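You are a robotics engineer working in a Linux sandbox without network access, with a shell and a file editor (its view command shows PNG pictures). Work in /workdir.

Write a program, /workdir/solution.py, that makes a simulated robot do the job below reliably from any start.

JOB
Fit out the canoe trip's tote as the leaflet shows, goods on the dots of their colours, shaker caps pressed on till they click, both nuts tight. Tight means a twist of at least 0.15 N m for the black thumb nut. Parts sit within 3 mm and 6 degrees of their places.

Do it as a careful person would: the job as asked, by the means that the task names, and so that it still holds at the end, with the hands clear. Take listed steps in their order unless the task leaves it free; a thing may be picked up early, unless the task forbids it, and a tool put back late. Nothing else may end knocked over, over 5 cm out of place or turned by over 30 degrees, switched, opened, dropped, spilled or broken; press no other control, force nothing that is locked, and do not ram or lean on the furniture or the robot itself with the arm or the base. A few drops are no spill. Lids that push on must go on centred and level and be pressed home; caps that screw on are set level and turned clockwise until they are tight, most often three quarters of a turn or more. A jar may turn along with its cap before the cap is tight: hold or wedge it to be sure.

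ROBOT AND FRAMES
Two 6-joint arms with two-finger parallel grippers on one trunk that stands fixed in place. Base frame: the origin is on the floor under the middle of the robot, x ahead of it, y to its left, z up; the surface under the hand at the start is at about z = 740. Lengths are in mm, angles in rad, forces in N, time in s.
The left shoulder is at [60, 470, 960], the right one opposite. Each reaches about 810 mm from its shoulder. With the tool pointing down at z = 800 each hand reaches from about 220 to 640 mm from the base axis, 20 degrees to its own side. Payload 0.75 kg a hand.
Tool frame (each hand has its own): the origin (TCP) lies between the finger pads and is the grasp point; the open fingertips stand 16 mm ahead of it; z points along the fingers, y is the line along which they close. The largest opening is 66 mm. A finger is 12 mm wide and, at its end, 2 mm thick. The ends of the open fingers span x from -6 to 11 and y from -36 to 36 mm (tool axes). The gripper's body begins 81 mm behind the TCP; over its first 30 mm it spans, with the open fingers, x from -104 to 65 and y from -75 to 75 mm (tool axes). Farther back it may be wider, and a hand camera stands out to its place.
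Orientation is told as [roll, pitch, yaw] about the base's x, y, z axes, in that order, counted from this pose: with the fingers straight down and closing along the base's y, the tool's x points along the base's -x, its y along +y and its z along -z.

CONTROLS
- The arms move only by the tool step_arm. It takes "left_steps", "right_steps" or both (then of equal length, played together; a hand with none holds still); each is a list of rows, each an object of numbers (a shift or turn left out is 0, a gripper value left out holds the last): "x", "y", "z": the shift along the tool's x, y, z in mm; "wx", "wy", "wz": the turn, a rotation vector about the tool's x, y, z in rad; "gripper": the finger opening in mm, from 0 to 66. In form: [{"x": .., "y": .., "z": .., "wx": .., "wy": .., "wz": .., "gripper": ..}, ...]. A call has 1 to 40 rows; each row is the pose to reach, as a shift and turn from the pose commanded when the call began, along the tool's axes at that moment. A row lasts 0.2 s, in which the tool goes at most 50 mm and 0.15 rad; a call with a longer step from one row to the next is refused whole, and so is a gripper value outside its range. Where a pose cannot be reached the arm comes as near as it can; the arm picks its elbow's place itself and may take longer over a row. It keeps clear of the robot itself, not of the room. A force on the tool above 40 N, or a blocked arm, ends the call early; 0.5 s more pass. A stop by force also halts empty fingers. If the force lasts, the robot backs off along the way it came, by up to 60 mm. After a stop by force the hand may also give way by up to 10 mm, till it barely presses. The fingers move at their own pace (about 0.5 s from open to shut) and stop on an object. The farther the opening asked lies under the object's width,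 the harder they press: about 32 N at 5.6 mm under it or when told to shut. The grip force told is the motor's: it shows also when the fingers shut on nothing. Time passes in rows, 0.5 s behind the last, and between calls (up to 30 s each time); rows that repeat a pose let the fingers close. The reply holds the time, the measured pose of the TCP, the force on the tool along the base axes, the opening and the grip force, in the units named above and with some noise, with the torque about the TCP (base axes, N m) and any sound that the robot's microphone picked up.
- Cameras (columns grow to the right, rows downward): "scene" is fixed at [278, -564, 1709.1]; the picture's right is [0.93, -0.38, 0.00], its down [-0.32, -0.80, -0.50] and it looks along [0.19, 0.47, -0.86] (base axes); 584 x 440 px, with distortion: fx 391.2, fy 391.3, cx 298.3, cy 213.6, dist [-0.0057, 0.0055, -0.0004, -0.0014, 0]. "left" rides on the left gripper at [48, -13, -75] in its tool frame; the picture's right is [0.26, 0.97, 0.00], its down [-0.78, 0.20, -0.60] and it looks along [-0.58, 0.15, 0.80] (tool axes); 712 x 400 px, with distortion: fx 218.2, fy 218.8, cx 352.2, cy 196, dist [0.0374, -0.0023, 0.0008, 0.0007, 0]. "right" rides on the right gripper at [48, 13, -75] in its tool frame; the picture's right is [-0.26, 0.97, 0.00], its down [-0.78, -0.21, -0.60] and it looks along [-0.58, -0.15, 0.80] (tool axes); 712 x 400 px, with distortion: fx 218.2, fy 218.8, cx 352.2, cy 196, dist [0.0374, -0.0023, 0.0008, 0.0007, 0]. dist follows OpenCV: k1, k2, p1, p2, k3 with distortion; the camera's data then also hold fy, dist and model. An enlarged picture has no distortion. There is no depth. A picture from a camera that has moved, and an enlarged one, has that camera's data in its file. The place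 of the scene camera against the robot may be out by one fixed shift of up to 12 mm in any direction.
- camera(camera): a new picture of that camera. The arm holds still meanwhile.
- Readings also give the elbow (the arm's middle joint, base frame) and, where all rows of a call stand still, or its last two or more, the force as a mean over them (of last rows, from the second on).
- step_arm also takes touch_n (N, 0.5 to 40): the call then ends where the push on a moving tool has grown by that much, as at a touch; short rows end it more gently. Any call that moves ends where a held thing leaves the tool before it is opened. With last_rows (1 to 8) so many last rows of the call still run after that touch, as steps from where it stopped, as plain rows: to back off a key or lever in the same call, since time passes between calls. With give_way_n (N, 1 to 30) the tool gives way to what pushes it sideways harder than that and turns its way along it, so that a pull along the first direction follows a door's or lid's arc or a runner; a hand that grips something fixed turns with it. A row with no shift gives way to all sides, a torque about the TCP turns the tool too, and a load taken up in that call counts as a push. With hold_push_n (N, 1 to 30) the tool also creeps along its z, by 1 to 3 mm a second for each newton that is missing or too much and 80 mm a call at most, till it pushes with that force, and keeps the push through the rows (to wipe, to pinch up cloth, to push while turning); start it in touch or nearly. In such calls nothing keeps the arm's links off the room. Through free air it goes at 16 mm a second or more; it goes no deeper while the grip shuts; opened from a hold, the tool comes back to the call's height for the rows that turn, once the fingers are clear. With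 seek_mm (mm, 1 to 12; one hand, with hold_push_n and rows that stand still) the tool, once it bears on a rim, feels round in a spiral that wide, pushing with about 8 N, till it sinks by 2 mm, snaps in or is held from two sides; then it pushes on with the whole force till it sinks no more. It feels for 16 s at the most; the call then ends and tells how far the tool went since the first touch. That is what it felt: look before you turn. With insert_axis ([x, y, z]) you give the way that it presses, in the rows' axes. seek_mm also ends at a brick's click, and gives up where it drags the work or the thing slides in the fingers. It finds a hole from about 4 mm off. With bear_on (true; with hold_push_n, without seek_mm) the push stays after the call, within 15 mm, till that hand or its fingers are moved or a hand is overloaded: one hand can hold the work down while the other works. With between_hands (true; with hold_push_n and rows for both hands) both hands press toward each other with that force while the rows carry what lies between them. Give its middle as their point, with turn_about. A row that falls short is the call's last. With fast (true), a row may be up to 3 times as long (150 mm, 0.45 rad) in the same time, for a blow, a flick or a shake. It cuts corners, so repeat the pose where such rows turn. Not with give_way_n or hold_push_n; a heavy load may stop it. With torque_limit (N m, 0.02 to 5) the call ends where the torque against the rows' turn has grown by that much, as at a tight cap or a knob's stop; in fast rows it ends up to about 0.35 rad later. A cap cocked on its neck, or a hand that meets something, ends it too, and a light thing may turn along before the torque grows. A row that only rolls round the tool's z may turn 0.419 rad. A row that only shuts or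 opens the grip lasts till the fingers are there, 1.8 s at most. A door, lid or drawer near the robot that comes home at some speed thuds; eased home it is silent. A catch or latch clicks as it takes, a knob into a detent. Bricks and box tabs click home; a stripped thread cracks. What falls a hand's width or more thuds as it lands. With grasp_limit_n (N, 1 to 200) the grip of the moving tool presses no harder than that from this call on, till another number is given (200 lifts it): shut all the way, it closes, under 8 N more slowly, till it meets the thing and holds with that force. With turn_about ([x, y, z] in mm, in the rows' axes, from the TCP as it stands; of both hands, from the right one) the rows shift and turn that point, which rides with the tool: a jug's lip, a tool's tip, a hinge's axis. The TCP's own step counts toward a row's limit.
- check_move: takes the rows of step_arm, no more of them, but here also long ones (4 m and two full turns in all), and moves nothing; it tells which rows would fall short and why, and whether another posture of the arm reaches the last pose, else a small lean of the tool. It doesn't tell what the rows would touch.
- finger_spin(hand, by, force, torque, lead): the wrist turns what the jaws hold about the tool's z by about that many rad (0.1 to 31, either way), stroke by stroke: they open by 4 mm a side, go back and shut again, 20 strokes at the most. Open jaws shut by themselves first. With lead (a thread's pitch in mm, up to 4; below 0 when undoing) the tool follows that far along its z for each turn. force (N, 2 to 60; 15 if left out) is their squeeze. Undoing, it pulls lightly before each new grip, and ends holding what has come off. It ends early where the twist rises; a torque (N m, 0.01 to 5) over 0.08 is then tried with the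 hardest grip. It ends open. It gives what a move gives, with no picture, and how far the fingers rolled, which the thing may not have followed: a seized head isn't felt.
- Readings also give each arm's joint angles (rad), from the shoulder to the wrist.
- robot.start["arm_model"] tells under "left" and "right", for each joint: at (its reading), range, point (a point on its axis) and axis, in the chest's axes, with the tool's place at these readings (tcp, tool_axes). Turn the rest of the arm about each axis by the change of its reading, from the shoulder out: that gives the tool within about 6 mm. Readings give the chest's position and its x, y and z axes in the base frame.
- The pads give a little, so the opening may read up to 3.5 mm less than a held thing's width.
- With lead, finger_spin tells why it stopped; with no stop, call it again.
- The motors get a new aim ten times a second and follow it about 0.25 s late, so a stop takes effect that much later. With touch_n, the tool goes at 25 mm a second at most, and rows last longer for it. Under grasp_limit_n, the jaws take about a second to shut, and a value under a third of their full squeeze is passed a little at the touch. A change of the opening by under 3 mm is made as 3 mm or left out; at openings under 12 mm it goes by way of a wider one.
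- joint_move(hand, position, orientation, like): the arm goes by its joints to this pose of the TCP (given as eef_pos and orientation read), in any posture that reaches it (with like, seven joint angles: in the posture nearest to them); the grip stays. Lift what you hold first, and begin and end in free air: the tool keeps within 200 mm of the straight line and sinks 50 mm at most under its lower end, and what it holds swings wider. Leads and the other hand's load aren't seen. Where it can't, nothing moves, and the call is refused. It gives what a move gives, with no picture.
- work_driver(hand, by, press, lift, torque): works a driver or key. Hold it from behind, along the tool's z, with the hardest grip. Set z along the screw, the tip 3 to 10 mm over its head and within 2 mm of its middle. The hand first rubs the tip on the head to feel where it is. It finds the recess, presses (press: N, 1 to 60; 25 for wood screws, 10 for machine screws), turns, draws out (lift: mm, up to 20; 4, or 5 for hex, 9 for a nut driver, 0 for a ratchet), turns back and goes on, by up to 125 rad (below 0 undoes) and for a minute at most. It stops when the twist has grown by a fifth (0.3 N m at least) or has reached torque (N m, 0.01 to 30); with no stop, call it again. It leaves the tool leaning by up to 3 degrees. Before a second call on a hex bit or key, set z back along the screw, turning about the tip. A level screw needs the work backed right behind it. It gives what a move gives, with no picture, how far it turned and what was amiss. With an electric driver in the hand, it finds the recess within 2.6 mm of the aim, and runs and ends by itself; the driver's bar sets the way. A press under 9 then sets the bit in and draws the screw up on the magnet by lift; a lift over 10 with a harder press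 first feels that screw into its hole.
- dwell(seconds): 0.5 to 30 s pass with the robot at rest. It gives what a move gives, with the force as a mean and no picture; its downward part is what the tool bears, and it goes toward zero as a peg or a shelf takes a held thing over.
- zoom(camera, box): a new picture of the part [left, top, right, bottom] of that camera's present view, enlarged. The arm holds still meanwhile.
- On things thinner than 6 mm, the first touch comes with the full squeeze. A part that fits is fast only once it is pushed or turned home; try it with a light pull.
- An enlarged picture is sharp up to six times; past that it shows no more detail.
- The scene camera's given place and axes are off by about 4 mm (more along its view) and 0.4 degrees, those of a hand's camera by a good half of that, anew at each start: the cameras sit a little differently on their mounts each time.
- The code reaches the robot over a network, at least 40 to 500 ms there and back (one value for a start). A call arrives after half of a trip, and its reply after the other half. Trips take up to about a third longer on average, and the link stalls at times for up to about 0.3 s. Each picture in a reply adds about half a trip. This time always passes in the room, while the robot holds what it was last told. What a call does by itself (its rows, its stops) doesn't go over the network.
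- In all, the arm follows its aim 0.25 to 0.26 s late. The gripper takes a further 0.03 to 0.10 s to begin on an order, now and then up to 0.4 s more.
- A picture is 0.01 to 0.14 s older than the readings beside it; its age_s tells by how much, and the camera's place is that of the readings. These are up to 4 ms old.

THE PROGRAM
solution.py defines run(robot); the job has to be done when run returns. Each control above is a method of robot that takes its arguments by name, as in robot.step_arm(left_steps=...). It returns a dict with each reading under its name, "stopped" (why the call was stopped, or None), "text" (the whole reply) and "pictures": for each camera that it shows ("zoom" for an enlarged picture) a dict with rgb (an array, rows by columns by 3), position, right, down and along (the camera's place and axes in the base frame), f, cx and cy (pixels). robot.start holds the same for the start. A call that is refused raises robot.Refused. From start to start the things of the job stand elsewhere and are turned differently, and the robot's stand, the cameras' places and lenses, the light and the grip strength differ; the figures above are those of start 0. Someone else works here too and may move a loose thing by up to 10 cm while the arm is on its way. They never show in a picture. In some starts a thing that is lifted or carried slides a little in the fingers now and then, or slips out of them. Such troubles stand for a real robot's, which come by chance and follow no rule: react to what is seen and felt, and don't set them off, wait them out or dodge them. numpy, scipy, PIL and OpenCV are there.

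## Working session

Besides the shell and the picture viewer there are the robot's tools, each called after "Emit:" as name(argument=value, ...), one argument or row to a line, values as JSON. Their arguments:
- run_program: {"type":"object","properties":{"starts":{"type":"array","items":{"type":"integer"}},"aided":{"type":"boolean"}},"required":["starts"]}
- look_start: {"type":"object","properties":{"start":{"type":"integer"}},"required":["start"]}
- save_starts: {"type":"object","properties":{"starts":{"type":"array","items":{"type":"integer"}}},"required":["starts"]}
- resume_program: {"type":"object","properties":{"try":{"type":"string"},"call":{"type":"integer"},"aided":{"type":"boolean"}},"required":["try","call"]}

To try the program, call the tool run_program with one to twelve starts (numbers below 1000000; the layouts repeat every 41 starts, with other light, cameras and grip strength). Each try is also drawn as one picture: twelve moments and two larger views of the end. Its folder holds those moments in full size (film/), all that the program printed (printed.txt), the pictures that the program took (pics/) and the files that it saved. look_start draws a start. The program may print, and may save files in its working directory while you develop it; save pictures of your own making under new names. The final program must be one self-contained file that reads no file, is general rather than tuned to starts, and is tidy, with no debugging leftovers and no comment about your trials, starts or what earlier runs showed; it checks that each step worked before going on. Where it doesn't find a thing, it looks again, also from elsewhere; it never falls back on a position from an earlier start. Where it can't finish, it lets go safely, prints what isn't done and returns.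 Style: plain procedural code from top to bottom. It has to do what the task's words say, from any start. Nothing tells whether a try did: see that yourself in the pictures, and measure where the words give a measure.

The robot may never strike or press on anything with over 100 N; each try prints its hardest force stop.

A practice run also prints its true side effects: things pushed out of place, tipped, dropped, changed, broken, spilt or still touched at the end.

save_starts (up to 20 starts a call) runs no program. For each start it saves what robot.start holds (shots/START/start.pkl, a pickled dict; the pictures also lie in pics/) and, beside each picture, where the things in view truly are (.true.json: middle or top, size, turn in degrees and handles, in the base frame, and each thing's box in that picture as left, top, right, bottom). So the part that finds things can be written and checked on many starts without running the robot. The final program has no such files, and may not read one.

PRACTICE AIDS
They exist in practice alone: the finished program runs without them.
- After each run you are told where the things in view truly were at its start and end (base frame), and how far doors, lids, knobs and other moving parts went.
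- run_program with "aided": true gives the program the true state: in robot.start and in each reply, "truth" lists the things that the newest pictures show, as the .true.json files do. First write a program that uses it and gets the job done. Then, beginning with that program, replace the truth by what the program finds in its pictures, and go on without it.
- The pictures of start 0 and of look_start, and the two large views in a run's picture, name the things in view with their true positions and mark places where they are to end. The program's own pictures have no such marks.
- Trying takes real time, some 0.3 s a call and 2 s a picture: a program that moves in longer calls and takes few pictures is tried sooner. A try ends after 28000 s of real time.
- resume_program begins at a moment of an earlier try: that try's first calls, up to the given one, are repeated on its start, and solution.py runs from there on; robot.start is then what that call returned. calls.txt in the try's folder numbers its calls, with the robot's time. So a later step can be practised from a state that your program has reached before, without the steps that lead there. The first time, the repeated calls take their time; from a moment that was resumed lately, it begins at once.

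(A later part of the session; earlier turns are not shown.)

```bash
cd /workdir/dev; cat src/09_handle.py; cat src/11_steps.py
```

```text
# ---------------------------------------------------------------- looking, taking and leaving

SLIDES = ([pose(axes=rot_y(turn)) for turn in np.radians(range(-28, 29, 4))]
          + [pose((x, 0, z), rot_y(turn))
             for x in (-5, 0, 5) for z in (-4, 0, 4, 8) for turn in (-0.1, 0, 0.1) if x or z])


def corners_of(thing):
    return apply(thing["pose"], np.vstack(SHAPES[thing["kind"]]["corners"]))


def around(P, half, height):
    return apply(P, [(a * half, b * half, z) for a in (-1, 1) for b in (-1, 1) for z in (0, height)])


def level(thing):
    put(thing, flat(*thing["pose"][:2, 3], yaw_of(thing["pose"])))


def fit_standing(views, thing, doubt=2.5):
    """Fit a thing that stands on the table, with all that is on it; raises Trouble if it isn't there."""
    level(thing)
    group = [thing] + riders_of(thing)
    turn = 0.0 if thing["kind"] in ROUND else 0.3 * doubt
    entry = loose(thing, (doubt, doubt, 0.3 if thing["kind"] == "bar" else 0.8), (0.15, 0.15, turn))
    shares = fit(views, group, [entry])
    dbg('    fit', thing['name'], overall(shares), sum(n for _, n in shares), 'moved', six(inverse(entry['first']) @ thing['pose']))  #DBG
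    if overall(shares) < 0.42:
        put(thing, entry["first"])
        raise Trouble(f"the {thing['name']} isn't where it was")


def fit_rider(views, thing):
    """Fit a thing by itself on the base on which it stands; returns the share of its edges that were found."""
    entry = loose(thing, (2, 2, 0.3), (0.2, 0.2, 0))
    share = overall(fit(views, [thing], [entry]))
    dbg('    rider', thing['name'], share, thing['pose'][:3, 3] - entry['first'][:3, 3])  #DBG
    if share < 0.4:
        thing["pose"] = entry["first"]
    return share


def fit_held(views, hand, base=None):
    """Fit the thing in the hand, which may have slid in the fingers, and the one that it is going to.

    Returns the share of the held thing's edges that were found.
    """
    held, T = ARMS[hand]["held"], tool(hand)
    pinch, group = T @ pose((0, 0, 10)), [] if base is None else [base] + riders_of(base)
    first = held["pose"]

    def in_fingers():
        return loose(held, (1.5, 0.3, 1.5), (0.3, 1.5, 0.3), pinch)

    def fit_all():
        free = [in_fingers()] + [loose(view, 1.5, 0.3, T) for view in views if view["hand"] != hand]
        if base is not None:
            level(base)
            free.append(loose(base, (2, 2, 0.8), (0.15, 0.15, 0.6), pose((*T[:2, 3], TABLE))))
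        shares = fit(views, [held] + group, free)
        dbg('    held', held['name'], np.array(shares[0]), overall(shares[1:]), 'slid', six(inverse(pinch) @ held['pose'] @ inverse(first) @ pinch), 'base', six(inverse(free[-1]['about']) @ free[-1]['item']['pose'] @ inverse(free[-1]['first']) @ free[-1]['about']))  #DBG
        if base is not None and overall(shares[1:]) < 0.4:
            put(base, free[-1]["first"])
            raise Trouble(f"the {base['name']} isn't where it was")
        return overall(shares[:1])

    def best_of(poses):
        tries = []
        for held["pose"] in poses:
            tries.append((overall(fit(views, [held], [in_fingers()])), held["pose"]))
        return max(tries, key=lambda entry: entry[0])

    share = fit_all()
    if share < 0.6 or len(views) > 1 and share < 0.75:
        tries = [(share + 0.1, held["pose"])]
        room = HOLDS[held["kind"]][3] - apply(inverse(first), pinch[:3, 3])[2]
        sunk = best_of([first @ pose(-depth * UP) for depth in np.arange(0, max(room, 0) + 5, 3.0)])[1]
        for start in (first, sunk):
            tries.append(best_of([pinch @ slide @ inverse(pinch) @ start for slide in SLIDES]))
        held["pose"] = max(tries, key=lambda entry: entry[0])[1]
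        share = fit_all()
    held["in hand"] = inverse(T) @ held["pose"]
    return share


def check_held(views, hand, base):
    if fit_held(views, hand, base) < 0.4:
        raise Trouble(f"the {ARMS[hand]['held']['name']} doesn't show in the fingers")


def watch(hand, points, toward, distance=280.0):
    """Move a free hand to where its camera sees as many of the points as it can, looking roughly along toward."""
    rng, middle, stands = np.random.default_rng(4), points.mean(0), []
    solids, blinds = obstacles(hand), solids_of(THINGS + other_arm(hand), -0.6)
    for _ in range(500):
        yaw, pitch = rng.uniform(-math.pi, math.pi), rng.uniform(0.5, 1.3)
        sight = math.cos(pitch) * heading(yaw) - math.sin(pitch) * UP
        eye = middle - sight * distance * rng.uniform(0.8, 1.5)
        T = lookout(hand, middle, eye, yaw + rng.normal() * 0.6)
        q = joints_for(hand, T, 0.1)
        if q is not None and T[2, 3] > TABLE + 190 and T[2, 2] < -0.45:
            view = wide_view(hand, T)
            seen = (in_frame(view, project(view, points), 20) & ~hidden(points, eye, blinds)
                    & ~hidden(points, eye, solids_of(fingers(T, OPEN), 2.0)))
            stands.append((3 * seen.mean() + abs(sight @ toward) - np.linalg.norm(eye - middle) / distance, q))
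    open_wide(hand)
    stands = [q for _, q in sorted(stands, key=lambda stand: -stand[0]) if clearance(hand, q, solids) >= FAR]
    for q in stands[:6]:
        legs = route(hand, ARMS[hand]["aim"], q)
        if legs:
            return follow(hand, legs)
    raise Trouble(f"the {hand} hand finds no place to look from")


def open_wide(hand):
    if ARMS[hand]["width"] < OPEN - 3:
        set_fingers(hand, OPEN)


def look_before_grasp(thing, hand):
    views = [snap(hand, corners_of(thing), 15)]
    if thing.get("askew"):
        first, tries = thing["pose"], []
        for wide in (3.5, 6.0, 10.0):
            thing["pose"] = first
            shares = [overall(fit_askew(views, thing, doubt)) for doubt in (wide, 1.0)]
            tries.append((shares[-1] - 0.015 * wide, thing["pose"]))
        share, thing["pose"] = max(tries, key=lambda entry: entry[0])
        shows = share > 0.36
        dbg('    askew fit', np.array([s for s, _ in tries]), six(inverse(first) @ thing['pose']))  #DBG
    else:
        fit_standing(views, thing.get("on") or thing)
        shows = not thing.get("on") or fit_rider(views, thing) >= 0.25 or thing["kind"] not in ROUND
    if not shows:
        thing["on"] = None
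        raise Trouble(f"the {thing['name']} isn't where it was")


def grasp(thing, hand, grip, opening, rise, width):
    """Look at the thing and grip it where it is that wide, from right above or, if it is askew, along the fingers."""
    arm, way = ARMS[hand], -(thing["pose"] @ grip)[:3, 2] if thing.get("askew") else UP
    travel(hand, posture(hand, shifted(thing["pose"] @ grip, rise * way)))
    open_wide(hand)
    look_before_grasp(thing, hand)
    P, T = thing["pose"], thing["pose"] @ grip
    if opening < OPEN - 3:
        set_fingers(hand, opening)
    if thing.get("askew"):
        glide(hand, shifted(T, 0.7 * rise * way))
    glide(hand, shifted(T, 12 * way))
    settle(hand, T, [(0, 0, 10)], 0.6 if thing["kind"] == "nut" else 1.0, way)
    close_on(hand, width)
    dbg('  gripped', thing['name'], arm['width'], six(inverse(T) @ tool(hand)))  #DBG
    if abs(arm["width"] + 1.2 - width) > 3.0:
        set_fingers(hand, opening)
        glide(hand, shifted(T, rise * way))
        raise Trouble(f"the {thing['name']} isn't in the fingers")
    seat = inverse(tool(hand)) @ P
    thing["in hand"] = shifted(seat, (0, -(seat @ grip @ (0, 0, 10, 1))[1], 0))
    arm["held"], ARMS[OTHER[hand]]["held"] = thing, None


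def take(thing, plan):
    """Grip the thing as planned, and lift it."""
    hand, place = plan["hand"], source_of(thing)
    thing["pose"] = plan["from"]["pose"]
    grasp(thing, hand, plan["grip"], place["opening"], place["rise"], HOLDS[thing["kind"]][2])
    thing.update(home=(thing["pose"], thing.get("on")), on=None)
    lift(hand, place["rise"])


def lift(hand, rise):
    """Take the fingers straight up; at the end of the arm's reach the hand leans for it."""
    path = [raised(hand, ARMS[hand]["q"], height) for height in np.linspace(0, rise, 2 + int(rise / 10))[1:]]
    path = [q for q in path if q is not None]
    if path and not sweep(hand, path, 15.0):
        raise Trouble(f"the {hand} hand was stopped on its way up")


def let_go(hand, opening, rise):
    """Open the fingers and lift them straight off the thing."""
    ARMS[hand]["held"] = None
    set_fingers(hand, min(OPEN, opening))
    lift(hand, rise)


def over(hand, P, height):
    """The tool pose that holds the thing in the hand that high over the pose P."""
    return shifted(P @ inverse(ARMS[hand]["held"]["in hand"]), height * UP)


def hover(hand, P, height, marks, within):
    """Bring the held thing that high over P, with its marks right to within that much sideways."""
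    settle(hand, over(hand, P, height), apply(ARMS[hand]["held"]["in hand"], marks), within)


def lower(hand, P, height, pace=6.0):
    """Push the held thing down to that height over P; returns how far over P it got."""
    if not glide(hand, over(hand, P, height), pace, pressing=True):
        raise Trouble(f"the {hand} hand was stopped on its way down")
    dbg('    lower', height, six(inverse(P) @ ARMS[hand]['held']['pose']), ARMS[hand]['force'])  #DBG
    return ARMS[hand]["held"]["pose"][2, 3] - P[2, 3]


def off_by(thing, P, marks=((0, 0, 0),)):
    """How far the thing's marks lie from their places, sideways and in height."""
    miss = apply(thing["pose"], marks) - apply(P, marks)
    return np.linalg.norm(miss[:, :2], axis=1).max(), np.abs(miss[:, 2]).max()


def stand(hand, P, within):
    """Stand the held thing down at P; it is lifted and set down again while it lands too far off."""
    for attempt in range(5):
        hover(hand, P, 3, [(0, 0, 0)], 0.7 * within)
        height = lower(hand, P, -2.5, 4.0)
        if height > 4.0:
            raise Trouble(f"the {ARMS[hand]['held']['name']} doesn't go down")
        if off_by(ARMS[hand]["held"], P)[0] < within * (1 + 0.15 * attempt):
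            return


def enter(hand, P, mouth, ends):
    """Feed the held thing into guides that begin at the height mouth; returns whether it went in."""
    for _ in range(5):
        hover(hand, P, mouth + 3, ends, 0.6)
        if lower(hand, P, mouth - 7, 2.0) < mouth - 4.5:
            return True
    return False


def leave(hand, P, base):
    """Let go of the held thing, which stands at about P."""
    thing = ARMS[hand]["held"]
    thing.update(on=base, pose=pose((*thing["pose"][:2, 3], P[2, 3]), P[:3, :3]))
    place = source_of(thing)
    let_go(hand, place["opening"], place["rise"])


def set_down(hand, P, base):
    """Stand the held thing at P, on the table or on a base."""
    thing = ARMS[hand]["held"]
    travel(hand, posture(hand, over(hand, P, site(thing, P, base)["rise"])))
    fit_held([snap(hand, corners_of(thing), 15)], hand)
    if "divider" in thing["kind"]:
        enter(hand, P, 14, [(-50, 0, 0), (50, 0, 0)])
    else:
        hover(hand, P, 6, [(0, 0, 0)], 1.5)
    lower(hand, P, -3, 3.0)
    leave(hand, P, base)


def hand_over(giver, places):
    """Pass the held thing to the other hand."""
    thing = ARMS[giver]["held"]
    grip, opening, offer = exchange_plan(giver, places)
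    dbg('hand over', giver, thing['name'], six(inverse(thing['in hand'])), six(grip), offer)  #DBG
    travel(giver, offer)
    check_held([snap(giver, corners_of(thing), 15)], giver, None)
    thing["askew"] = True
    grasp(thing, OTHER[giver], grip, opening, APPROACH, HOLDS[thing["kind"]][2])
    set_fingers(giver, min(OPEN, ARMS[giver]["width"] + 14))
    glide(giver, aimed(giver) @ pose((0, 0, -APPROACH)), 10.0)
    park(giver)


def bring_round(hand, places):
    """Pass the held thing from hand to hand till the grip suits one of the places; returns hand, pose and base."""
    thing = ARMS[hand]["held"]
    for passes in range(4):
        if passes:
            hand_over(hand, places)
            hand = OTHER[hand]
        check_held([snap(hand, corners_of(thing), 15)], hand, None)
        for place in places:
            found = stances(place, hand, inverse(thing["in hand"]))
            if found:
                thing["askew"] = False
                return hand, min(found, key=lambda stance: stance["cost"])["pose"], place["base"]
    raise Trouble(f"no grip on the {thing['name']} suits its place")


def put_back(hand):
    """Stand the held thing where it was taken, or else on the nearest free spot that a hand reaches."""
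    thing = ARMS[hand]["held"]
    places = [thing["home"]] if "home" in thing and has_room(thing, thing["home"][0]) else []
    if "divider" not in thing["kind"]:
        spots = sorted(free_spots(thing), key=lambda P: np.linalg.norm(P[:3, 3] - thing["pose"][:3, 3]))
        places += [(P, None) for P in spots[::2]]
    set_down(*bring_round(hand, [site(thing, P, base) for P, base in places]))


def lay_down(hand):
    """Lower the held thing, as it is, till it or the hand is about to touch, and let go of it."""
    solids, path = obstacles(hand), [ARMS[hand]["aim"]]
    for depth in range(3, 450, 3):
        q = joints_for(hand, shifted(aimed(hand), -depth * UP), -0.07)
        if q is None or room_for(moving_parts(hand, q), solids) < 1:
            break
        path.append(q)
    sweep(hand, path, 10.0)
    let_go(hand, ARMS[hand]["width"] + 12, 40)


def free_hands():
    """Put back what a hand still holds, and take both hands up and away."""
    for hand in HANDS:
        if ARMS[hand]["held"] is not None and ARMS[hand]["held"]["kind"] in HOLDS and ARMS[hand]["width"] > 2:
            try:
                put_back(hand)
            except Trouble as trouble:
                print(f"Mishap: {trouble}.")
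                dbg('TROUBLE', trouble, [f.name for f in traceback.extract_tb(trouble.__traceback__)])  #DBG
            break
    for hand, arm in ARMS.items():
        if arm["held"] is not None and arm["held"]["kind"] in HOLDS:
            arm["held"]["askew"] = True
            if arm["width"] > 2:
                lay_down(hand)
        arm["held"] = None
        if arm["width"] < OPEN - 3:
            set_fingers(hand, min(OPEN, arm["width"] + 10))
        higher = raised(hand, arm["q"], 60.0)
        if higher is not None and tool(hand)[2, 3] < TABLE + 230:
            sweep(hand, [higher], 15.0)
        open_wide(hand)
    try:
        park("left")
    except Trouble as trouble:
        print(f"Mishap: {trouble}.")
    for hand in HANDS[::-1]:
        park(hand)


# ---------------------------------------------------------------- the steps of the leaflet

STROKE = 2.3
TIGHT = 0.21


def slot_in(thing, seat, half, mouths):
    """Lower a divider or the bar into its guides, which begin at the heights mouths, while the other hand watches."""
    tote, (*_, width, top, high) = named("tote")[0], HOLDS[thing["kind"]]
    hand, seat = fetch(thing, tote, seat)
    P, ends = tote["pose"] @ seat, [(-half, 0, 0), (half, 0, 0)]
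    turns = (0.3, -0.3, 0.0) if thing["kind"] == "long divider" else (0.0,)
    turn = next((turn for turn in turns
                 if joints_for(hand, over(hand, P @ pose(axes=rot_z(turn)), high), -0.05) is not None), 0.0)
    travel(hand, posture(hand, over(hand, P @ pose(axes=rot_z(turn)), high)))
    marks = apply(P, [(x, 0, z) for x in np.linspace(-half - 10, half + 10, 5) for z in (mouths[-1] + 3, high + top)])
    watch(OTHER[hand], marks, P[:3, 1])

    def look():
        check_held([snap(hand, np.vstack([around(tote["pose"] @ seat, 70, 60), around(tote["pose"], 70, 60),
                                          corners_of(thing)])),
                    snap(OTHER[hand], marks, 25)], hand, tote)
        dbg('    at', off_by(thing, tote["pose"] @ seat, ends))  #DBG
        return tote["pose"] @ seat

    def slides_home():
        """Go on down in steps, levelling the thing anew after each look, and pressing it where it sticks."""
        for _ in range(7):
            aside, height = off_by(thing, look(), ends)
            if not 2.3 < height < mouths[-1] - 2.5:
                return height <= 2.3 and aside < 5
            goal = height - 13 if height > 19 else -3
            if lower(hand, tote["pose"] @ seat, goal, 2.0) > max(goal + 5, 2):
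                press(hand, apply(tool(hand), (0, 0, 10)), [10])
        return False

    if turn:
        glide(hand, over(hand, look(), high))
    for _ in range(5):
        glide(hand, over(hand, look(), high))
        if all(enter(hand, tote["pose"] @ seat, mouth, ends) for mouth in mouths) and slides_home():
            let_go(hand, width + 8, 40)
            thing.update(on=tote, pose=tote["pose"] @ seat)
            return
        lift(hand, high - off_by(thing, tote["pose"] @ seat)[1])
    raise Trouble(f"the {thing['name']} doesn't go in")


def put_long_divider():
    slot_in(named("long divider")[0], flat(0, 0, z=FLOOR), 133.8, [WALL - FLOOR])


def put_short_divider(number):
    """The short dividers go in from the right to the left."""
    x = (number - 1) * PITCH * np.sign(named("tote")[0]["pose"][1, 0])
    waiting = [thing for thing in named("short divider") if thing["on"] is not named("tote")[0]]
    divider = max(waiting, key=lambda thing: (can_take(thing), not thing["on"]))
    slot_in(divider, flat(x, 0, math.pi / 2, FLOOR), 67.9, [60.0, WALL - FLOOR])


def dot_of(good):
    return pose(DOTS[list(GOODS).index(good["name"])])


def sits_on_dot(hand, good, within):
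    """Look at a thing in the tote, from elsewhere if it doesn't show well; returns whether it stands on its dot."""
    tote = named("tote")[0]
    open_wide(hand)
    for attempt in range(2):
        if attempt or np.linalg.norm(tool(hand)[:3, 3] - good["pose"][:3, 3]) > 220:
            watch(hand, around(good["pose"], 25, 90) + 50 * UP, UP, 220.0 - 30 * attempt)
        views = [snap(hand, around(good["pose"], 60, 110))]
        fit_standing(views, tote)
        if fit_rider(views, good) >= 0.4:
            dbg('  on dot', good['name'], off_by(good, tote['pose'] @ dot_of(good))[0])  #DBG
            return off_by(good, tote["pose"] @ dot_of(good))[0] < within
    good["on"] = None
    raise Trouble(f"the {good['name']} doesn't show in the tote")


def put_good(name):
    """Stand one of the goods on its dot, and set it right as long as the picture shows it off."""
    tote, good = named("tote")[0], named(name)[0]
    for within in (1.6, 1.8, 2.0, 2.1):
        hand, seat = fetch(good, tote, dot_of(good))
        travel(hand, posture(hand, over(hand, tote["pose"] @ seat, 72)))
        check_held([snap(hand, np.vstack([around(tote["pose"] @ seat, 60, 60), corners_of(good)]))], hand, tote)
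        P = tote["pose"] @ seat
        glide(hand, over(hand, P, 68))
        glide(hand, over(hand, P, 15), 10.0)
        stand(hand, P, 1.1)
        leave(hand, P, tote)
        if sits_on_dot(hand, good, within):
            return
    raise Trouble(f"the {name} doesn't stay on its dot")


def put_cap(name):
    """Set the nearest cap on a shaker and press it till it snaps."""
    tote, shaker = named("tote")[0], named(name)[0]
    if shaker["kind"] == "capped shaker":
        return put_good(name)
    cap = min(named("cap"), key=lambda cap: np.linalg.norm(cap["pose"][:2, 3] - (250, 0)))
    hand, seat = fetch(cap, shaker, pose((0, 0, 76)))
    travel(hand, posture(hand, over(hand, shaker["pose"] @ seat, 35)))
    for _ in range(4):
        views = [snap(hand, np.vstack([around(shaker["pose"] @ seat, 60, 10), corners_of(cap)]))]
        check_held(views, hand, tote)
        fit_rider(views, shaker)
        P = shaker["pose"] @ seat
        glide(hand, over(hand, P, 23))
        hover(hand, P, 10, [(0, 0, 0)], 0.6)
        if lower(hand, P, -1, 3.0) < 5 and press(hand, cap["pose"][:3, 3], (14, 18, 22, 26, 30)):
            break
        glide(hand, over(hand, P, 35))
    else:
        raise Trouble(f"the cap doesn't snap onto the {name}")
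    forget(cap)
    shaker.update({"kind": "capped shaker", "in hand": cap["in hand"] @ pose(-75 * UP), "home": (shaker["pose"], tote)})
    ARMS[hand]["held"] = shaker
    P = pose(apply(tote["pose"], dot_of(shaker)[:3, 3]), P[:3, :3])
    stand(hand, P, 1.1)
    leave(hand, P, tote)
    if not sits_on_dot(hand, shaker, 1.8):
        put_good(name)


def check_goods():
    """Before the bar shuts them in, look at all goods once more and set right any that has left its dot."""
    for good in sorted((named(name)[0] for name in GOODS), key=lambda good: good["pose"][1, 3]):
        hand = nearest_hand(good["pose"])
        park(OTHER[hand])
        if not good["on"] or not sits_on_dot(hand, good, 2.1):
            put_good(good["name"])


def put_bar():
    slot_in(named("bar")[0], flat(0, 0, z=POST), STUD_X, [STUD - POST])


def twist(hand):
    """The torque with which the hand turns clockwise, friction included."""
    return -ARMS[hand]["torque"] @ tool(hand)[:3, 2]


def tighten(hand, idle):
    """Turn on in small steps, till the pads bite on the nut's facets or slip off them; returns the highest twist."""
    twists = [0.0]
    while len(twists) < 15 and twists[-1] < 0.28 and SIDE[hand] * ARMS[hand]["aim"][5] > -2.85:
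        roll(hand, 0.05, 0.03)
        twists.append(twist(hand) - idle)
        if max(twists) > max(TIGHT, twists[-1] + 0.05):
            break
    dbg('    twists', np.array(twists[1:]), idle)  #DBG
    return max(twists)


def stroke(hand):
    """How far the wrist may still turn clockwise in this stroke."""
    return STROKE + SIDE[hand] * ARMS[hand]["aim"][5]


def turn_nut(hand, idles):
    """Turn the nut in the fingers through a stroke with the wrist alone; returns whether it got tight."""
    while stroke(hand) > 0.1:
        went = roll(hand, min(stroke(hand), 1.7), 0.15, torque_limit=0.1)
        dbg('    turned', stroke(hand), went, twist(hand), apply(tool(hand), (0, 0, 10)) - STATE['P'][:3, 3], ARMS[hand]['width'])  #DBG
        if ARMS[hand]["width"] < 22:
            return False
        if went and twist(hand) < np.median(idles) + 0.08:
            idles.append(twist(hand))
        else:
            highest = tighten(hand, np.median(idles))
            if highest > 0.13:
                return highest > TIGHT
    return False


def stud_seat(side):
    """The seat of the nut on the left (1) or right (-1) stud."""
    return flat(side * STUD_X * np.sign(named("tote")[0]["pose"][1, 0]), 0, z=POST + 16)


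def start_nut(side):
    """Set a nut on a stud and give it a first turn, so that the thread holds it."""
    tote = named("tote")[0]
    nut = max((nut for nut in named("nut") if "side" not in nut), key=lambda nut: side * nut["pose"][1, 3])
    hand, seat = fetch(nut, tote, stud_seat(side))
    seat = seat @ pose(axes=rot_z(STROKE - SIDE[hand] * posture(hand, over(hand, tote["pose"] @ seat, 30))[5]))
    for _ in range(4):
        T = over(hand, tote["pose"] @ seat, 30)
        aside = joints_for(hand, T @ pose((-28, 0, 0)))
        travel(hand, posture(hand, T) if aside is None else aside)
        check_held([snap(hand, np.vstack([around(tote["pose"] @ seat, 45, 10), corners_of(nut)]))], hand, tote)
        P = tote["pose"] @ seat
        glide(hand, over(hand, P, 25))
        hover(hand, P, 11, [(0, 0, 0)], 0.5)
        lower(hand, P, 2.5, 3.0)
        roll(hand, stroke(hand), 0.15)
        shows = fit_held([snap(hand, np.vstack([around(P, 45, 10), corners_of(nut)]))], hand, tote) >= 0.4
        aside, height = off_by(nut, tote["pose"] @ seat)
        dbg('  started', aside, height)  #DBG
        if shows and aside < 1.8 and height < 7.5:
            let_go(hand, 40, 30)
            nut.update(on=tote, side=side, pose=tote["pose"] @ seat @ pose(height * UP))
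            return
        roll(hand, stroke(hand) - 2 * STROKE, 0.3)
        lift(hand, 20)
    raise Trouble("the nut doesn't start on its stud")


def nut_height(hand, nut, seat):
    """Look at a nut on its stud; returns how high it stands over its seat."""
    tote = named("tote")[0]
    open_wide(hand)
    views = [snap(hand, around(tote["pose"] @ seat, 45, 22))]
    fit_standing(views, tote)
    nut["pose"] = tote["pose"] @ seat @ pose(off_by(nut, tote["pose"] @ seat)[1] * UP)
    share = overall(fit(views, [nut], [loose(nut, (0.5, 0.5, 2.5))]))
    dbg('  nut height', share, apply(inverse(tote["pose"] @ seat), nut["pose"][:3, 3]))  #DBG
    if share < 0.35:
        raise Trouble("the nut doesn't show on its stud")
    return off_by(nut, tote["pose"] @ seat)[1]


def tighten_nut(side):
    """Run a nut down stroke by stroke; the fingers stay over the bar, and go up while the wrist turns back."""
    tote, seat = named("tote")[0], stud_seat(side)
    nut = next(nut for nut in named("nut") if nut.get("side") == side)
    hand = nearest_hand(nut["pose"])
    travel(hand, posture(hand, pose(apply(tote["pose"] @ seat, 50 * UP), pointing_down(outward(hand, nut["pose"])))))
    idles, tight = [0.07], 0
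    for _ in range(14):
        roll(hand, stroke(hand) - STROKE - 2.75, 0.4)
        height = nut_height(hand, nut, seat)
        place = apply(tote["pose"] @ seat, (22.5 + 0.7 * height) * UP)
        STATE['P'] = tote["pose"] @ seat  #DBG
        settle(hand, pose(place, pointing_down(yaw_of(tool(hand)) + math.pi)), [(0, 0, 10)], 1.0)
        close_on(hand, 27.3)
        tight = tight + 1 if turn_nut(hand, idles) else 0
        let_go(hand, OPEN, 25)
        if tight >= 2 and nut_height(hand, nut, seat) < 2.5:
            return
    raise Trouble("the nut doesn't get tight")


# ---------------------------------------------------------------- the job

def steps():
    """The steps in the leaflet's order, as (what it is for, function, arguments)."""
    inner_first = sorted(GOODS, key=lambda name: (-GOODS[name][2], abs(GOODS[name][1])))
    return ([("the tote's place", arrange, ()), ("the long divider", put_long_divider, ())]
            + [(f"short divider {number + 1}", put_short_divider, (number,)) for number in range(3)]
            + [(f"the {name}", put_good, (name,)) for name in inner_first]
            + [(f"the {name}'s cap", put_cap, (name,)) for name in inner_first[4:]]
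            + [("the check of the goods", check_goods, ()), ("the bar", put_bar, ())]
            + [(f"{doing} the {name} nut", step, (SIDE[name],))
               for doing, step in (("starting", start_nut), ("tightening", tighten_nut)) for name in HANDS[::-1]])


def carry_out(step, arguments):
    """Do a step; after a mishap, look where everything is, stand up what has fallen over, and do it again.

    What doesn't show may lie under a fallen thing, so it is looked for again once that has been taken up.
    """
    for attempt in range(7):
        try:
            if attempt or MISSING:
                free_hands()
                find_again()
                set_right()
            if MISSING and not any(thing.get("askew") for thing in loose_things()):
                raise Trouble("not to be found: " + ", ".join(thing["name"] for thing in MISSING))
            return step(*arguments)
        except (Trouble, STATE["robot"].Refused) as trouble:
            print(f"Mishap: {trouble}.")
            dbg('TROUBLE', trouble, [f.name for f in traceback.extract_tb(trouble.__traceback__)]); keep(f'trouble{STATE["calls"] - 1}')  #DBG
    raise Trouble("a step keeps failing")


def run(robot):
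    wake(robot)
    to_do = steps()
    try:
        find_tote_and_calibrate()
        find_all()
        while to_do:
            keep(f'k{len(steps()) - len(to_do)}')  #DBG
            carry_out(*to_do[0][1:])
            to_do.pop(0)
    except Exception as trouble:
        dbg(traceback.format_exc()[-900:])  #DBG
        print(f"Stopped: {trouble}. Not done: " + ", ".join(name for name, *_ in to_do) + ".")
    try:
        free_hands()
    except Exception as trouble:
        dbg(traceback.format_exc()[-900:])  #DBG
        print(f"The hands aren't drawn back: {trouble}.")
```

```bash
cd /workdir/dev; cat src/08_plan.py; cat ulib.py; cat u71.py; cat lg.py
```

```text
# ---------------------------------------------------------------- choosing grips

# For each kind: the places along it and the heights at which the fingers may pinch it, its width there, its top,
# and how high over its seat in the tote it is clear of all around.
HOLDS = {
    "long divider": ((-46, -33, -20, 20, 33, 46), (42,), 5.0, 60.0, 58.0),
    "short divider": ((-44, -36, -28, -21, 21, 28, 36, 44), (42, 49), 5.0, 60.0, 75.0),
    "bar": ((-80, -50, -25, 0, 25, 50, 80), (9.5,), 24.0, 16.0, 41.0),
    "flask": ((0,), (66, 76), 48.6, 114.0, 72.0),
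    "tin": ((0,), (66, 76), 46.6, 95.0, 72.0),
    "shaker": ((0,), (60, 67), 47.8, 84.0, 72.0),
    "capped shaker": ((0,), (60, 67, 80), 47.8, 89.0, 72.0),
    "cap": ((0,), (10,), 47.6, 14.0, 35.0),
    "nut": ((0,), (11,), 27.3, 14.4, 30.0),
}
LEANS = np.radians([0, 6, 12, 18, 24, 30, 36, 42, 48, 51, 54, 57, 60, 63, 66])
APPROACH = 55.0


def grip_at(x, z, lean, aside=1.5, cant=0.0):
    """The tool's pose in a thing's frame when the ends of the fingers pinch the point (x, 0, z)."""
    return pose((x, 0, z), rot_x(cant) @ pointing_down(0.0, lean)) @ pose((-aside, 0, -10))


def grips_of(kind):
    """The ways to hold an upright thing, with their costs, the best first.

    The bar may be held canted; the long divider is best held so that the palm lies midway between the studs.
    """
    places, heights = HOLDS[kind][:2]
    grips, best = [], -20.0 if kind == "long divider" else 0.0
    for lean, x, z in itertools.product(np.unique([-LEANS, LEANS]), places, heights):
        for cant in (0.0, -0.2, 0.2) if kind == "bar" and abs(lean) < 0.5 else (0.0,):
            low = max(z, 2.0 + 6.5 * math.cos(lean) + 7 * abs(math.sin(lean))) + 12 * abs(cant)
            cost = (lean / 0.6) ** 2 + ((x - best) / 90) ** 2 + ((z - heights[0]) / 17) ** 4
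            grips.append((cost + 10 * abs(cant), grip_at(x, low, lean, 0.0 if kind == "nut" else 1.5, cant)))
    return sorted(grips, key=lambda grip: grip[0])


def turns_of(kind):
    """The turns about its own axis after which a thing looks the same."""
    return [pose(axes=rot_z(turn)) for turn in np.radians(range(0, 360, 10 if kind in ROUND else 180))]


def site(thing, P, base, among=None):
    """A place on the table or on a base where a thing is taken or left; the fingers go straight up and down by rise."""
    _, heights, width, top, high = HOLDS[thing["kind"]]
    snug = base is not None and base["kind"] != "rack"
    others = all_but(among or THINGS, thing)
    return {"thing": thing, "pose": P, "base": base, "stances": {}, "level": [],
            "opening": min(OPEN, width + (7 if snug else 20 if thing["kind"] in ROUND else 12)),
            "rise": high if snug else max(30.0, top - heights[0] + 22),
            "solids": solids_of(others), "finger solids": solids_of(all_but(others, *named("table")))}


def source_of(thing):
    return site(thing, thing["pose"], thing.get("on"))


def seat_site(thing, base, seat, among=None):
    """The place where a thing is to end; it has to get there in a hand that isn't canted, a nut in an upright one."""
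    return dict(site(thing, base["pose"] @ seat, base, among), level=[0, 1] if thing["kind"] == "nut" else [1])


def room_at(place, hand, q):
    parts = arm_parts(hand, q, place["opening"])
    room = min(room_for(parts[2:3], place["solids"]), off_base(hand, q) - 4)
    return room if room < 0 else min(room, room_for(parts[:2], place["finger solids"]) + 2.5)


def strain(q, room):
    """The cost of a posture with a twisted wrist, with a low shoulder, or with little room around the hand."""
    return 0.08 * max(0.0, 11 - room) + 0.02 * q[5] ** 2 + 0.03 * q[3] ** 2 + 10 * max(0.0, q[1] - 1.13)


def stances(place, hand, grip):
    """The turns of the thing about its axis at which the hand can work at the place with this grip, with costs."""
    key = hand, grip.tobytes()
    if key not in place["stances"]:
        found = place["stances"][key] = []
        fit_to_work = grip[2, 2] < -0.3 and (np.abs(grip[2, place["level"]]) < 0.08).all()
        for turn in turns_of(place["thing"]["kind"]) if fit_to_work else ():
            P = place["pose"] @ turn
            T = P @ grip
            if np.linalg.norm(apply(T, (0, 0, -WRIST_TO_TCP)) - SHOULDER[hand]) > 620:
                continue
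            q, top = joints_for(hand, T, 0.08), joints_for(hand, shifted(T, place["rise"] * UP), 0.02)
            room = -1 if q is None or top is None or np.abs(q - top).max() > 0.9 else room_at(place, hand, q)
            if room > 4.5:
                found.append({"cost": strain(q, room) + 2 * max(0.0, 0.62 - top[2]), "pose": P, "q": q})
    return place["stances"][key]


def suits(places, hand, grip):
    """Whether the hand can work at one of the places with this grip, even if the grip comes out a little off."""
    return any(all(stances(place, hand, shifted(grip, (x, 0, -2))) for x in (-2, 2)) for place in places)


def best_carry(source, target, limit=9.0, hands=HANDS):
    """The best hand, grip and stances for carrying a thing from one place to another; None if there is none."""
    best = None
    for cost, grip in grips_of(source["thing"]["kind"]):
        for hand in hands:
            if cost < limit and stances(source, hand, grip):
                for b in stances(target, hand, grip):
                    for a in stances(source, hand, grip):
                        total = cost + a["cost"] + b["cost"] + 0.03 * (a["q"][5] - b["q"][5]) ** 2
                        if total < limit:
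                            limit = total
                            best = {"cost": total, "hand": hand, "grip": grip, "from": a, "to": b, "onto": target}
    return best


def any_grips(kind):
    """All ways to pinch a thing, with their costs and the width between the fingers.

    Besides the usual ones they come from any side; wooden things may be held across their height, by the fingertips.
    """
    _, heights, width, top, _ = HOLDS[kind]
    grips = [(cost, grip, width) for cost, grip in grips_of(kind)]
    places = np.linspace(-1, 1, 12) * (SPANS[kind][0] - 12) if kind in SPANS else (0,)
    for lean, x in itertools.product(np.radians(range(-180, 180, 12)), places):
        cost = 4 + (x / 70) ** 2
        grips += [(cost + z / 40, grip_at(x, z, lean), width) for z in (top - heights[0], top / 2, heights[0])]
        for bite, face in itertools.product((2.0, 5.0), (-1, 1)) if kind in SPANS and abs(lean) < 1 else ():
            across = grip_at(x, 6.5 * math.cos(lean) + 7 * abs(math.sin(lean)) - bite, lean)
            grips.append((cost + 3 / bite, pose(top / 2 * UP, rot_x(face * math.pi / 2)) @ across, top))
    return grips


def pick_plan(thing, among=None, places=()):
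    """The best hand and grip for a thing that lies askew, with the opening and the width; None if there is none.

    A grip that also suits one of the places is preferred.
    """
    place, turns, choices = site(thing, thing["pose"], None, among), turns_of(thing["kind"]), []
    for cost, grip, width in any_grips(thing["kind"]):
        for turn in turns:
            T = thing["pose"] @ turn @ grip
            if T[2, 2] < -0.4:
                choices.append((cost + 2 * math.acos(max(-1, -T[2, 2])) ** 2 + 3 * T[2, 1] ** 2, turn @ grip, width))
    best, limit, itself = None, 14.0, solids_of([thing])
    for (cost, grip, width), hand in itertools.product(sorted(choices, key=lambda choice: choice[0]), HANDS):
        T, place["opening"] = thing["pose"] @ grip, min(OPEN, width + 14)
        path = [joints_for(hand, T @ pose((0, 0, -back)), 0.03) for back in (0, 25, APPROACH)] if cost < limit else []
        if path and all(q is not None for q in path):
            *tips, palm = hand_parts(hand, T, place["opening"])
            if (min(apply(tip["pose"], skin_of(tip))[:, 2].min() for tip in tips) > TABLE
                    and room_for([palm], itself) > 8):
                room = min(room_at(place, hand, q) for q in path)
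                cost += strain(path[0], room)
                if room > 4 and cost < limit:
                    cost += 0 if not places or suits(places, hand, grip) else 3
                    if cost < limit:
                        best, limit = (hand, grip, place["opening"], width), cost
    return best


def can_take(thing, *without):
    """Whether a hand can lift the thing from where it is, if need be with some others gone."""
    among = all_but(THINGS, *without)
    place = site(thing, thing["pose"], thing.get("on"), among)
    return (pick_plan(thing, among) if thing.get("askew") else best_carry(place, place)) is not None


def free_spots(thing):
    """Poses on the table where the thing would stand well clear of all others."""
    table, skin_points = named("table")[0]["pose"], skin_of(thing)
    yaws, room = ((0.0,), 24) if thing["kind"] in ROUND else (np.radians(range(0, 180, 30)), 16)
    solids = solids_of(all_but(THINGS, thing, *named("table")))
    spots = [table @ flat(x, y, yaw, 0.0) for x in range(45, 420, 25) for y in range(-575, 576, 25) for yaw in yaws]
    return [flat(*P[:2, 3], yaw_of(P)) for P in spots
            if on_table(apply(P, skin_points), 15, 430) and gap(apply(P, skin_points), solids) > room]


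def perches():
    """Flat tops in the tote, on which a cap or a nut may wait for the other hand."""
    tops = {"capped shaker": (0,), "tin": (0,), "bar": (-50, 0, 50)}
    return [pose(apply(rider["pose"], (x, 0, HOLDS[rider["kind"]][3])))
            for rider in riders_of(named("tote")[0]) for x in tops.get(rider["kind"], ())]


def on_table(points, near, far):
    """Whether the points lie over the table, between these distances from its front edge."""
    x, y, _ = apply(inverse(named("table")[0]["pose"]), points).T
    return x.min() > near and x.max() < far and np.abs(y).max() < 625


def meeting(giver, own, grip):
    """The posture, high over the table, in which a hand best offers what it holds to the other's grip; or None."""
    rng, taker, choices = np.random.default_rng(6), OTHER[giver], []
    for _ in range(1500):
        axes = Rotation.from_quat(rng.normal(size=4)).as_matrix()
        P = pose(rng.uniform((330, -90, 1000), (480, 90, 1100)), axes) @ pose(-(own[:3, 3] + grip[:3, 3]) / 2)
        qs = [joints_for(hand, P @ hold @ pose((0, 0, -back)), 0.15)
              for hand, hold in ((giver, own), (taker, grip)) for back in (0, APPROACH)]
        if all(q is not None for q in qs):
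            choices.append((sum((q - (0.7, 0.3, 1.3, 0, 1.2, 0)) ** 2 @ (0.3, 1, 1, 1, 2, 0.15) for q in qs), qs))
    solids = solids_of(all_but(THINGS, ARMS[giver]["held"]))
    for _, (offer, _, take_it, come) in sorted(choices, key=lambda choice: choice[0])[:60]:
        giving = moving_parts(giver, offer)
        taking = [part for q in (take_it, come) for part in arm_parts(taker, q, OPEN)[2:]]
        if (min(room_for(giving + taking, solids), off_base(giver, offer), off_base(taker, come)) > 22
                and room_for(taking, solids_of(giving[2:4])) > 10):
            return offer
    return None


def exchange_plan(giver, places):
    """The other hand's grip on what a hand holds, if possible one fit for one of the places, and where they meet."""
    thing, taker = ARMS[giver]["held"], OTHER[giver]
    own, opening = inverse(thing["in hand"]), min(OPEN, HOLDS[thing["kind"]][2] + 18)
    solids = solids_of(hand_parts(giver, own, ARMS[giver]["width"])
                       + fingers(own, min(OPEN, ARMS[giver]["width"] + 14)))
    choices = []
    for cost, grip in grips_of(thing["kind"]):
        for turn in turns_of(thing["kind"]):
            *tips, palm = hand_parts(taker, turn @ grip, opening)
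            room = min(room_for(tips, solids) + 6, room_for([palm], solids))
            if room > 12:
                choices.append((cost + 0.15 * (FAR - room), grip, turn))
    choices.sort(key=lambda choice: choice[0])
    suited = (choice for choice in choices if suits(places, taker, choice[1]))
    for _, grip, turn in itertools.chain(itertools.islice(suited, 10), choices[:10]):
        offer = meeting(giver, own, turn @ grip)
        if offer is not None and route(giver, ARMS[giver]["aim"], offer):
            return turn @ grip, opening, offer
    raise Trouble(f"the hands find no way to pass the {thing['name']} between them")


def nearest_hand(P):
    return "left" if P[1, 3] > 0 else "right"


def beyond(hand, P):
    """How far a place lies outside the ring in which the hand works upright."""
    distance = np.linalg.norm((P[:3, 3] - SHOULDER[hand])[:2])
    return max(0.0, distance - 555, 330 - distance)


def relay(source, spots, target, hand, limit):
    """The best carry to one of the first spots from which the hand can lift the thing and go on to any target."""
    best, tried = None, []
    for P in spots:
        if len(tried) < 12 and all(np.linalg.norm(P[:3, 3] - other[:3, 3]) > 45 for other in tried):
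            tried.append(P)
            spot = site(source["thing"], P, named("tote")[0] if P[2, 3] > TABLE + WALL else None)
            onward = best_carry(spot, target or spot, limit, [hand])
            there = onward and best_carry(source, spot, (limit - onward["cost"]) / 0.6)
            if there:
                limit, best = 0.6 * there["cost"] + onward["cost"], there
    return best


def next_carry(thing, target):
    """The next carry toward a place: right to it, or to a spot on the table from which the hands manage better."""
    source = source_of(thing)
    direct, first, second = best_carry(source, target), best_carry(source, source), best_carry(target, target)
    if (thing["kind"] not in ROUND or not first or not second
            or direct and direct["cost"] < 0.6 * first["cost"] + second["cost"] + 1):
        return direct
    slack = beyond(first["hand"], source["pose"])
    spots = free_spots(thing) + (perches() if thing["kind"] in ("cap", "nut") else [])
    spots.sort(key=lambda P: 2 * beyond(second["hand"], P) + max(0.0, beyond(first["hand"], P) - slack)
               + 0.1 * np.linalg.norm(P[:3, 3] - source["pose"][:3, 3]))
    shared = sorted(spots, key=lambda P: sum(beyond(hand, P) ** 2 for hand in HANDS))
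    return (relay(source, spots, target, second["hand"], direct["cost"] - 0.8 if direct else 9.0) or direct
            or relay(source, shared, None, second["hand"], 9.0))




def restore(robot, path):
    wake(robot)
    arms, things = pickle.load(open(path, 'rb'))[:2]
    for h in HANDS:
        for k in ('trim', 'stand', 'bias', 'looks', 'held'): ARMS[h][k] = arms[h][k]
    THINGS[:] = things
    STATE['calls'] = -1
    note(robot.start)
    for h in HANDS:
        restart(h)
        if np.abs(arms[h]['q'] - ARMS[h]['q']).max() < 0.01: ARMS[h].update(aim=arms[h]['aim'], slack=arms[h]['slack'])
        else: dbg('state differs', h)


def keep(name):
    pickle.dump((ARMS, THINGS, STATE['calls']), open(name + '.pkl', 'wb')); dbg('KEEP', name)


def test(robot, path, fn):
    restore(robot, path)
    try: fn()
    except Exception: dbg(traceback.format_exc()[-900:])
    finally: pickle.dump(LOG, open('log.pkl', 'wb'))


def go_on(first, last=99):
    for k, (name, step, arguments) in enumerate(steps()):
        if first <= k <= last:
            keep(f'k{k}'); carry_out(step, arguments)
    keep('end')
    free_hands()


whole_run = run
def run(robot):
    try: whole_run(robot)
    except Exception: dbg(traceback.format_exc()[-900:]); print('CRASH')
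    finally: pickle.dump(LOG, open('log.pkl', 'wb'))


def go():
    MISSING.append(dict(new_thing('cap'), pose=flat(245, -180)))
    carry_out(lambda: None, ())
    for name in ('match tin', 'pepper shaker'): carry_out(put_good, (name,))
    carry_out(put_cap, ('pepper shaker',))
    free_hands()
def run(robot): test(robot, '/workdir/runs/066_start33/trouble146.pkl', go)
"""offline helpers for logs"""
import sys,pickle,os,numpy as np,cv2
sys.path.insert(0,'/workdir')
import solution as S
from solution import *
S.dbg=lambda *a: print(*[np.round(v,2).tolist() if isinstance(v,(np.ndarray,float,np.floating)) else v for v in a])
def load(run):
    L=pickle.load(open(f'/workdir/runs/{run}/log.pkl','rb'))
    V={}
    for e in L:
        if e[0]=='view':
            v=dict(e[1]); v['rgb']=cv2.imdecode(v['rgb'],1); v['things']=e[2]; v['truth']=e[3]; v['trims']=e[4]; V[v['call']]=v
    return L,V
def use(v):
    for h in HANDS: ARMS[h]={'trim':v['trims'][h],'stand':true_stand(h,v['trims'][h])}
    THINGS[:]=v['things']
def save(imgs,name='a',cols=2,scale=1.0):
    imgs=[cv2.resize(i,None,fx=scale,fy=scale,interpolation=cv2.INTER_AREA if scale<1 else cv2.INTER_CUBIC) for i in imgs]
    h=max(i.shape[0] for i in imgs); w=max(i.shape[1] for i in imgs)
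    rows=-(-len(imgs)//cols); out=np.zeros((rows*h,cols*w,3),np.uint8)
    for k,i in enumerate(imgs):
        if i.ndim==2: i=np.dstack([i]*3)
        out[k//cols*h:k//cols*h+i.shape[0],k%cols*w:k%cols*w+i.shape[1]]=np.clip(i,0,255)
    cv2.imwrite(f'/workdir/pics/{name}.png',out[...,::-1])
def lifted(v): return (np.sqrt(v['rgb']/255.)*255).astype(np.uint8)
def overlay(v,things,others=None,lift=False,col=(255,0,255)):
    im=lifted(v) if lift else v['rgb'].copy()
    for t in things:
        _,px,_=outline(v,t,things if others is None else others)
        for p in px: cv2.circle(im,(int(round(p[0]*8)),int(round(p[1]*8))),5,col,-1,cv2.LINE_AA,3)
    cv2.putText(im,str(v['call']),(5,20),0,0.6,(255,255,0),2)
    return im
def rect(v,T,o,a,b,ra,rb,k=4,step=10,lift=True,label=''):
    """image on the plane o + s*a + t*b (frame T); s to the right, t upward"""
    s,t=np.meshgrid(np.arange(ra[0],ra[1],1/k),np.arange(rb[1],rb[0],-1/k))
    P=np.array(o,float)+s[...,None]*np.array(a,float)+t[...,None]*np.array(b,float)
    im=cv2.remap(lifted(v) if lift else v['rgb'],project(v,apply(T,P)).astype(np.float32),None,cv2.INTER_CUBIC)
    ov=im.copy()
    for x in range(int(np.ceil(ra[0]/step))*step,int(ra[1]),step):
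        c=int(round((x-ra[0])*k)); cv2.line(ov,(c,0),(c,im.shape[0]),(0,255,255) if x else (255,0,0),1)
    for y in range(int(np.ceil(rb[0]/step))*step,int(rb[1]),step):
        r=int(round((rb[1]-y)*k)); cv2.line(ov,(0,r),(im.shape[1],r),(0,255,255) if y else (255,0,0),1)
    im=cv2.addWeighted(im,0.7,ov,0.3,0)
    every=step*(1 if step*k>=36 else 2)
    for x in range(int(np.ceil(ra[0]/every))*every,int(ra[1]),every): cv2.putText(im,str(x),(int((x-ra[0])*k)-8,12),0,0.35,(255,255,255),1)
    for y in range(int(np.ceil(rb[0]/every))*every,int(rb[1]),every): cv2.putText(im,str(y),(1,int((rb[1]-y)*k)+4),0,0.35,(255,255,255),1)
    cv2.putText(im,str(v['call'])+label,(30,30),0,0.5,(255,255,0),1)
    return im
def survey_of(run):
    L,V=load(run); vs=[V[c] for c in [e for e in L if e[0]=='survey'][0][1]]; use(vs[-1]); return L,vs
def truth_of(s):
    import json,glob
    d={}
    for f in glob.glob(f'/workdir/shots/{s}/pics/*.true.json'):
        e=json.load(open(f)); e=e if isinstance(e,list) else e.get('things',e)
        for t in e: d[(t['name'],tuple(t['centre']))]=t
    return list(d.values())
def mosaic(vs,z=740,cell=2.5):
    corner=(150,-750); size=(int(800/cell),int(1500/cell))
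    st=[]
    for v in vs:
        im,seen=plan_view(v,z,corner,size,cell); im[~seen]=np.nan; st.append(im)
    st=np.array(st); m=np.nan_to_num(np.nanmedian(st,0)); n=(~np.isnan(st[...,0])).sum(0)
    return m.transpose(1,0,2)[::-1,::-1].copy(),n.T[::-1,::-1]
def jac(hand,q):
    T=forward(hand,q); J=[]
    for j in range(6):
        U=forward(hand,q+1e-5*np.eye(6)[j]); J.append(np.r_[(U[:3,3]-T[:3,3])/1e3,turn_of(pose(axes=U[:3,:3]@T[:3,:3].T))]/1e-5)
    return np.array(J).T
def enter(v):
    """state as it was at a view"""
    use(v); th=[dict(t) for t in v['things']]; THINGS[:]=th
    for t in th:
        if t.get('on') is not None: t['on']=named(t['on']['name'])[0]
    for h in HANDS: ARMS[h].update(held=None,width=66.,q=parking(h))
    ARMS[v['hand']].update(q=v['q'],width=v['width'])
def held_of(v):
    return min((t for t in THINGS if 'in hand' in t),key=lambda t:np.linalg.norm((v['tool']@t['in hand'])[:3,3]-t['pose'][:3,3]))
def state(path):
    arms,things=pickle.load(open('/workdir/runs/'+path+'.pkl','rb'))[:2]; ARMS.update(arms); THINGS[:]=things
def plot(extra=(),name='a'):
    im=np.full((750,1400,3),255,np.uint8); px=lambda p:(int(700-p[1]),int(900-p[0]))
    for t in [{'kind':'base','pose':np.eye(4)}]+THINGS+list(extra):
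        for c in SHAPES[t['kind']]['corners']:
            h=cv2.convexHull(np.array([px(p) for p in apply(t['pose'],c)])); cv2.polylines(im,[h],True,t.get('col',(0,0,0)),1)
        if 'name' in t: cv2.putText(im,t['name'][:6],px(t['pose'][:3,3]),0,0.4,(0,0,255),1)
    for h in HANDS: cv2.circle(im,px(SHOULDER[h]),585,(0,160,0),1)
    save([im],name,1,0.7)
```

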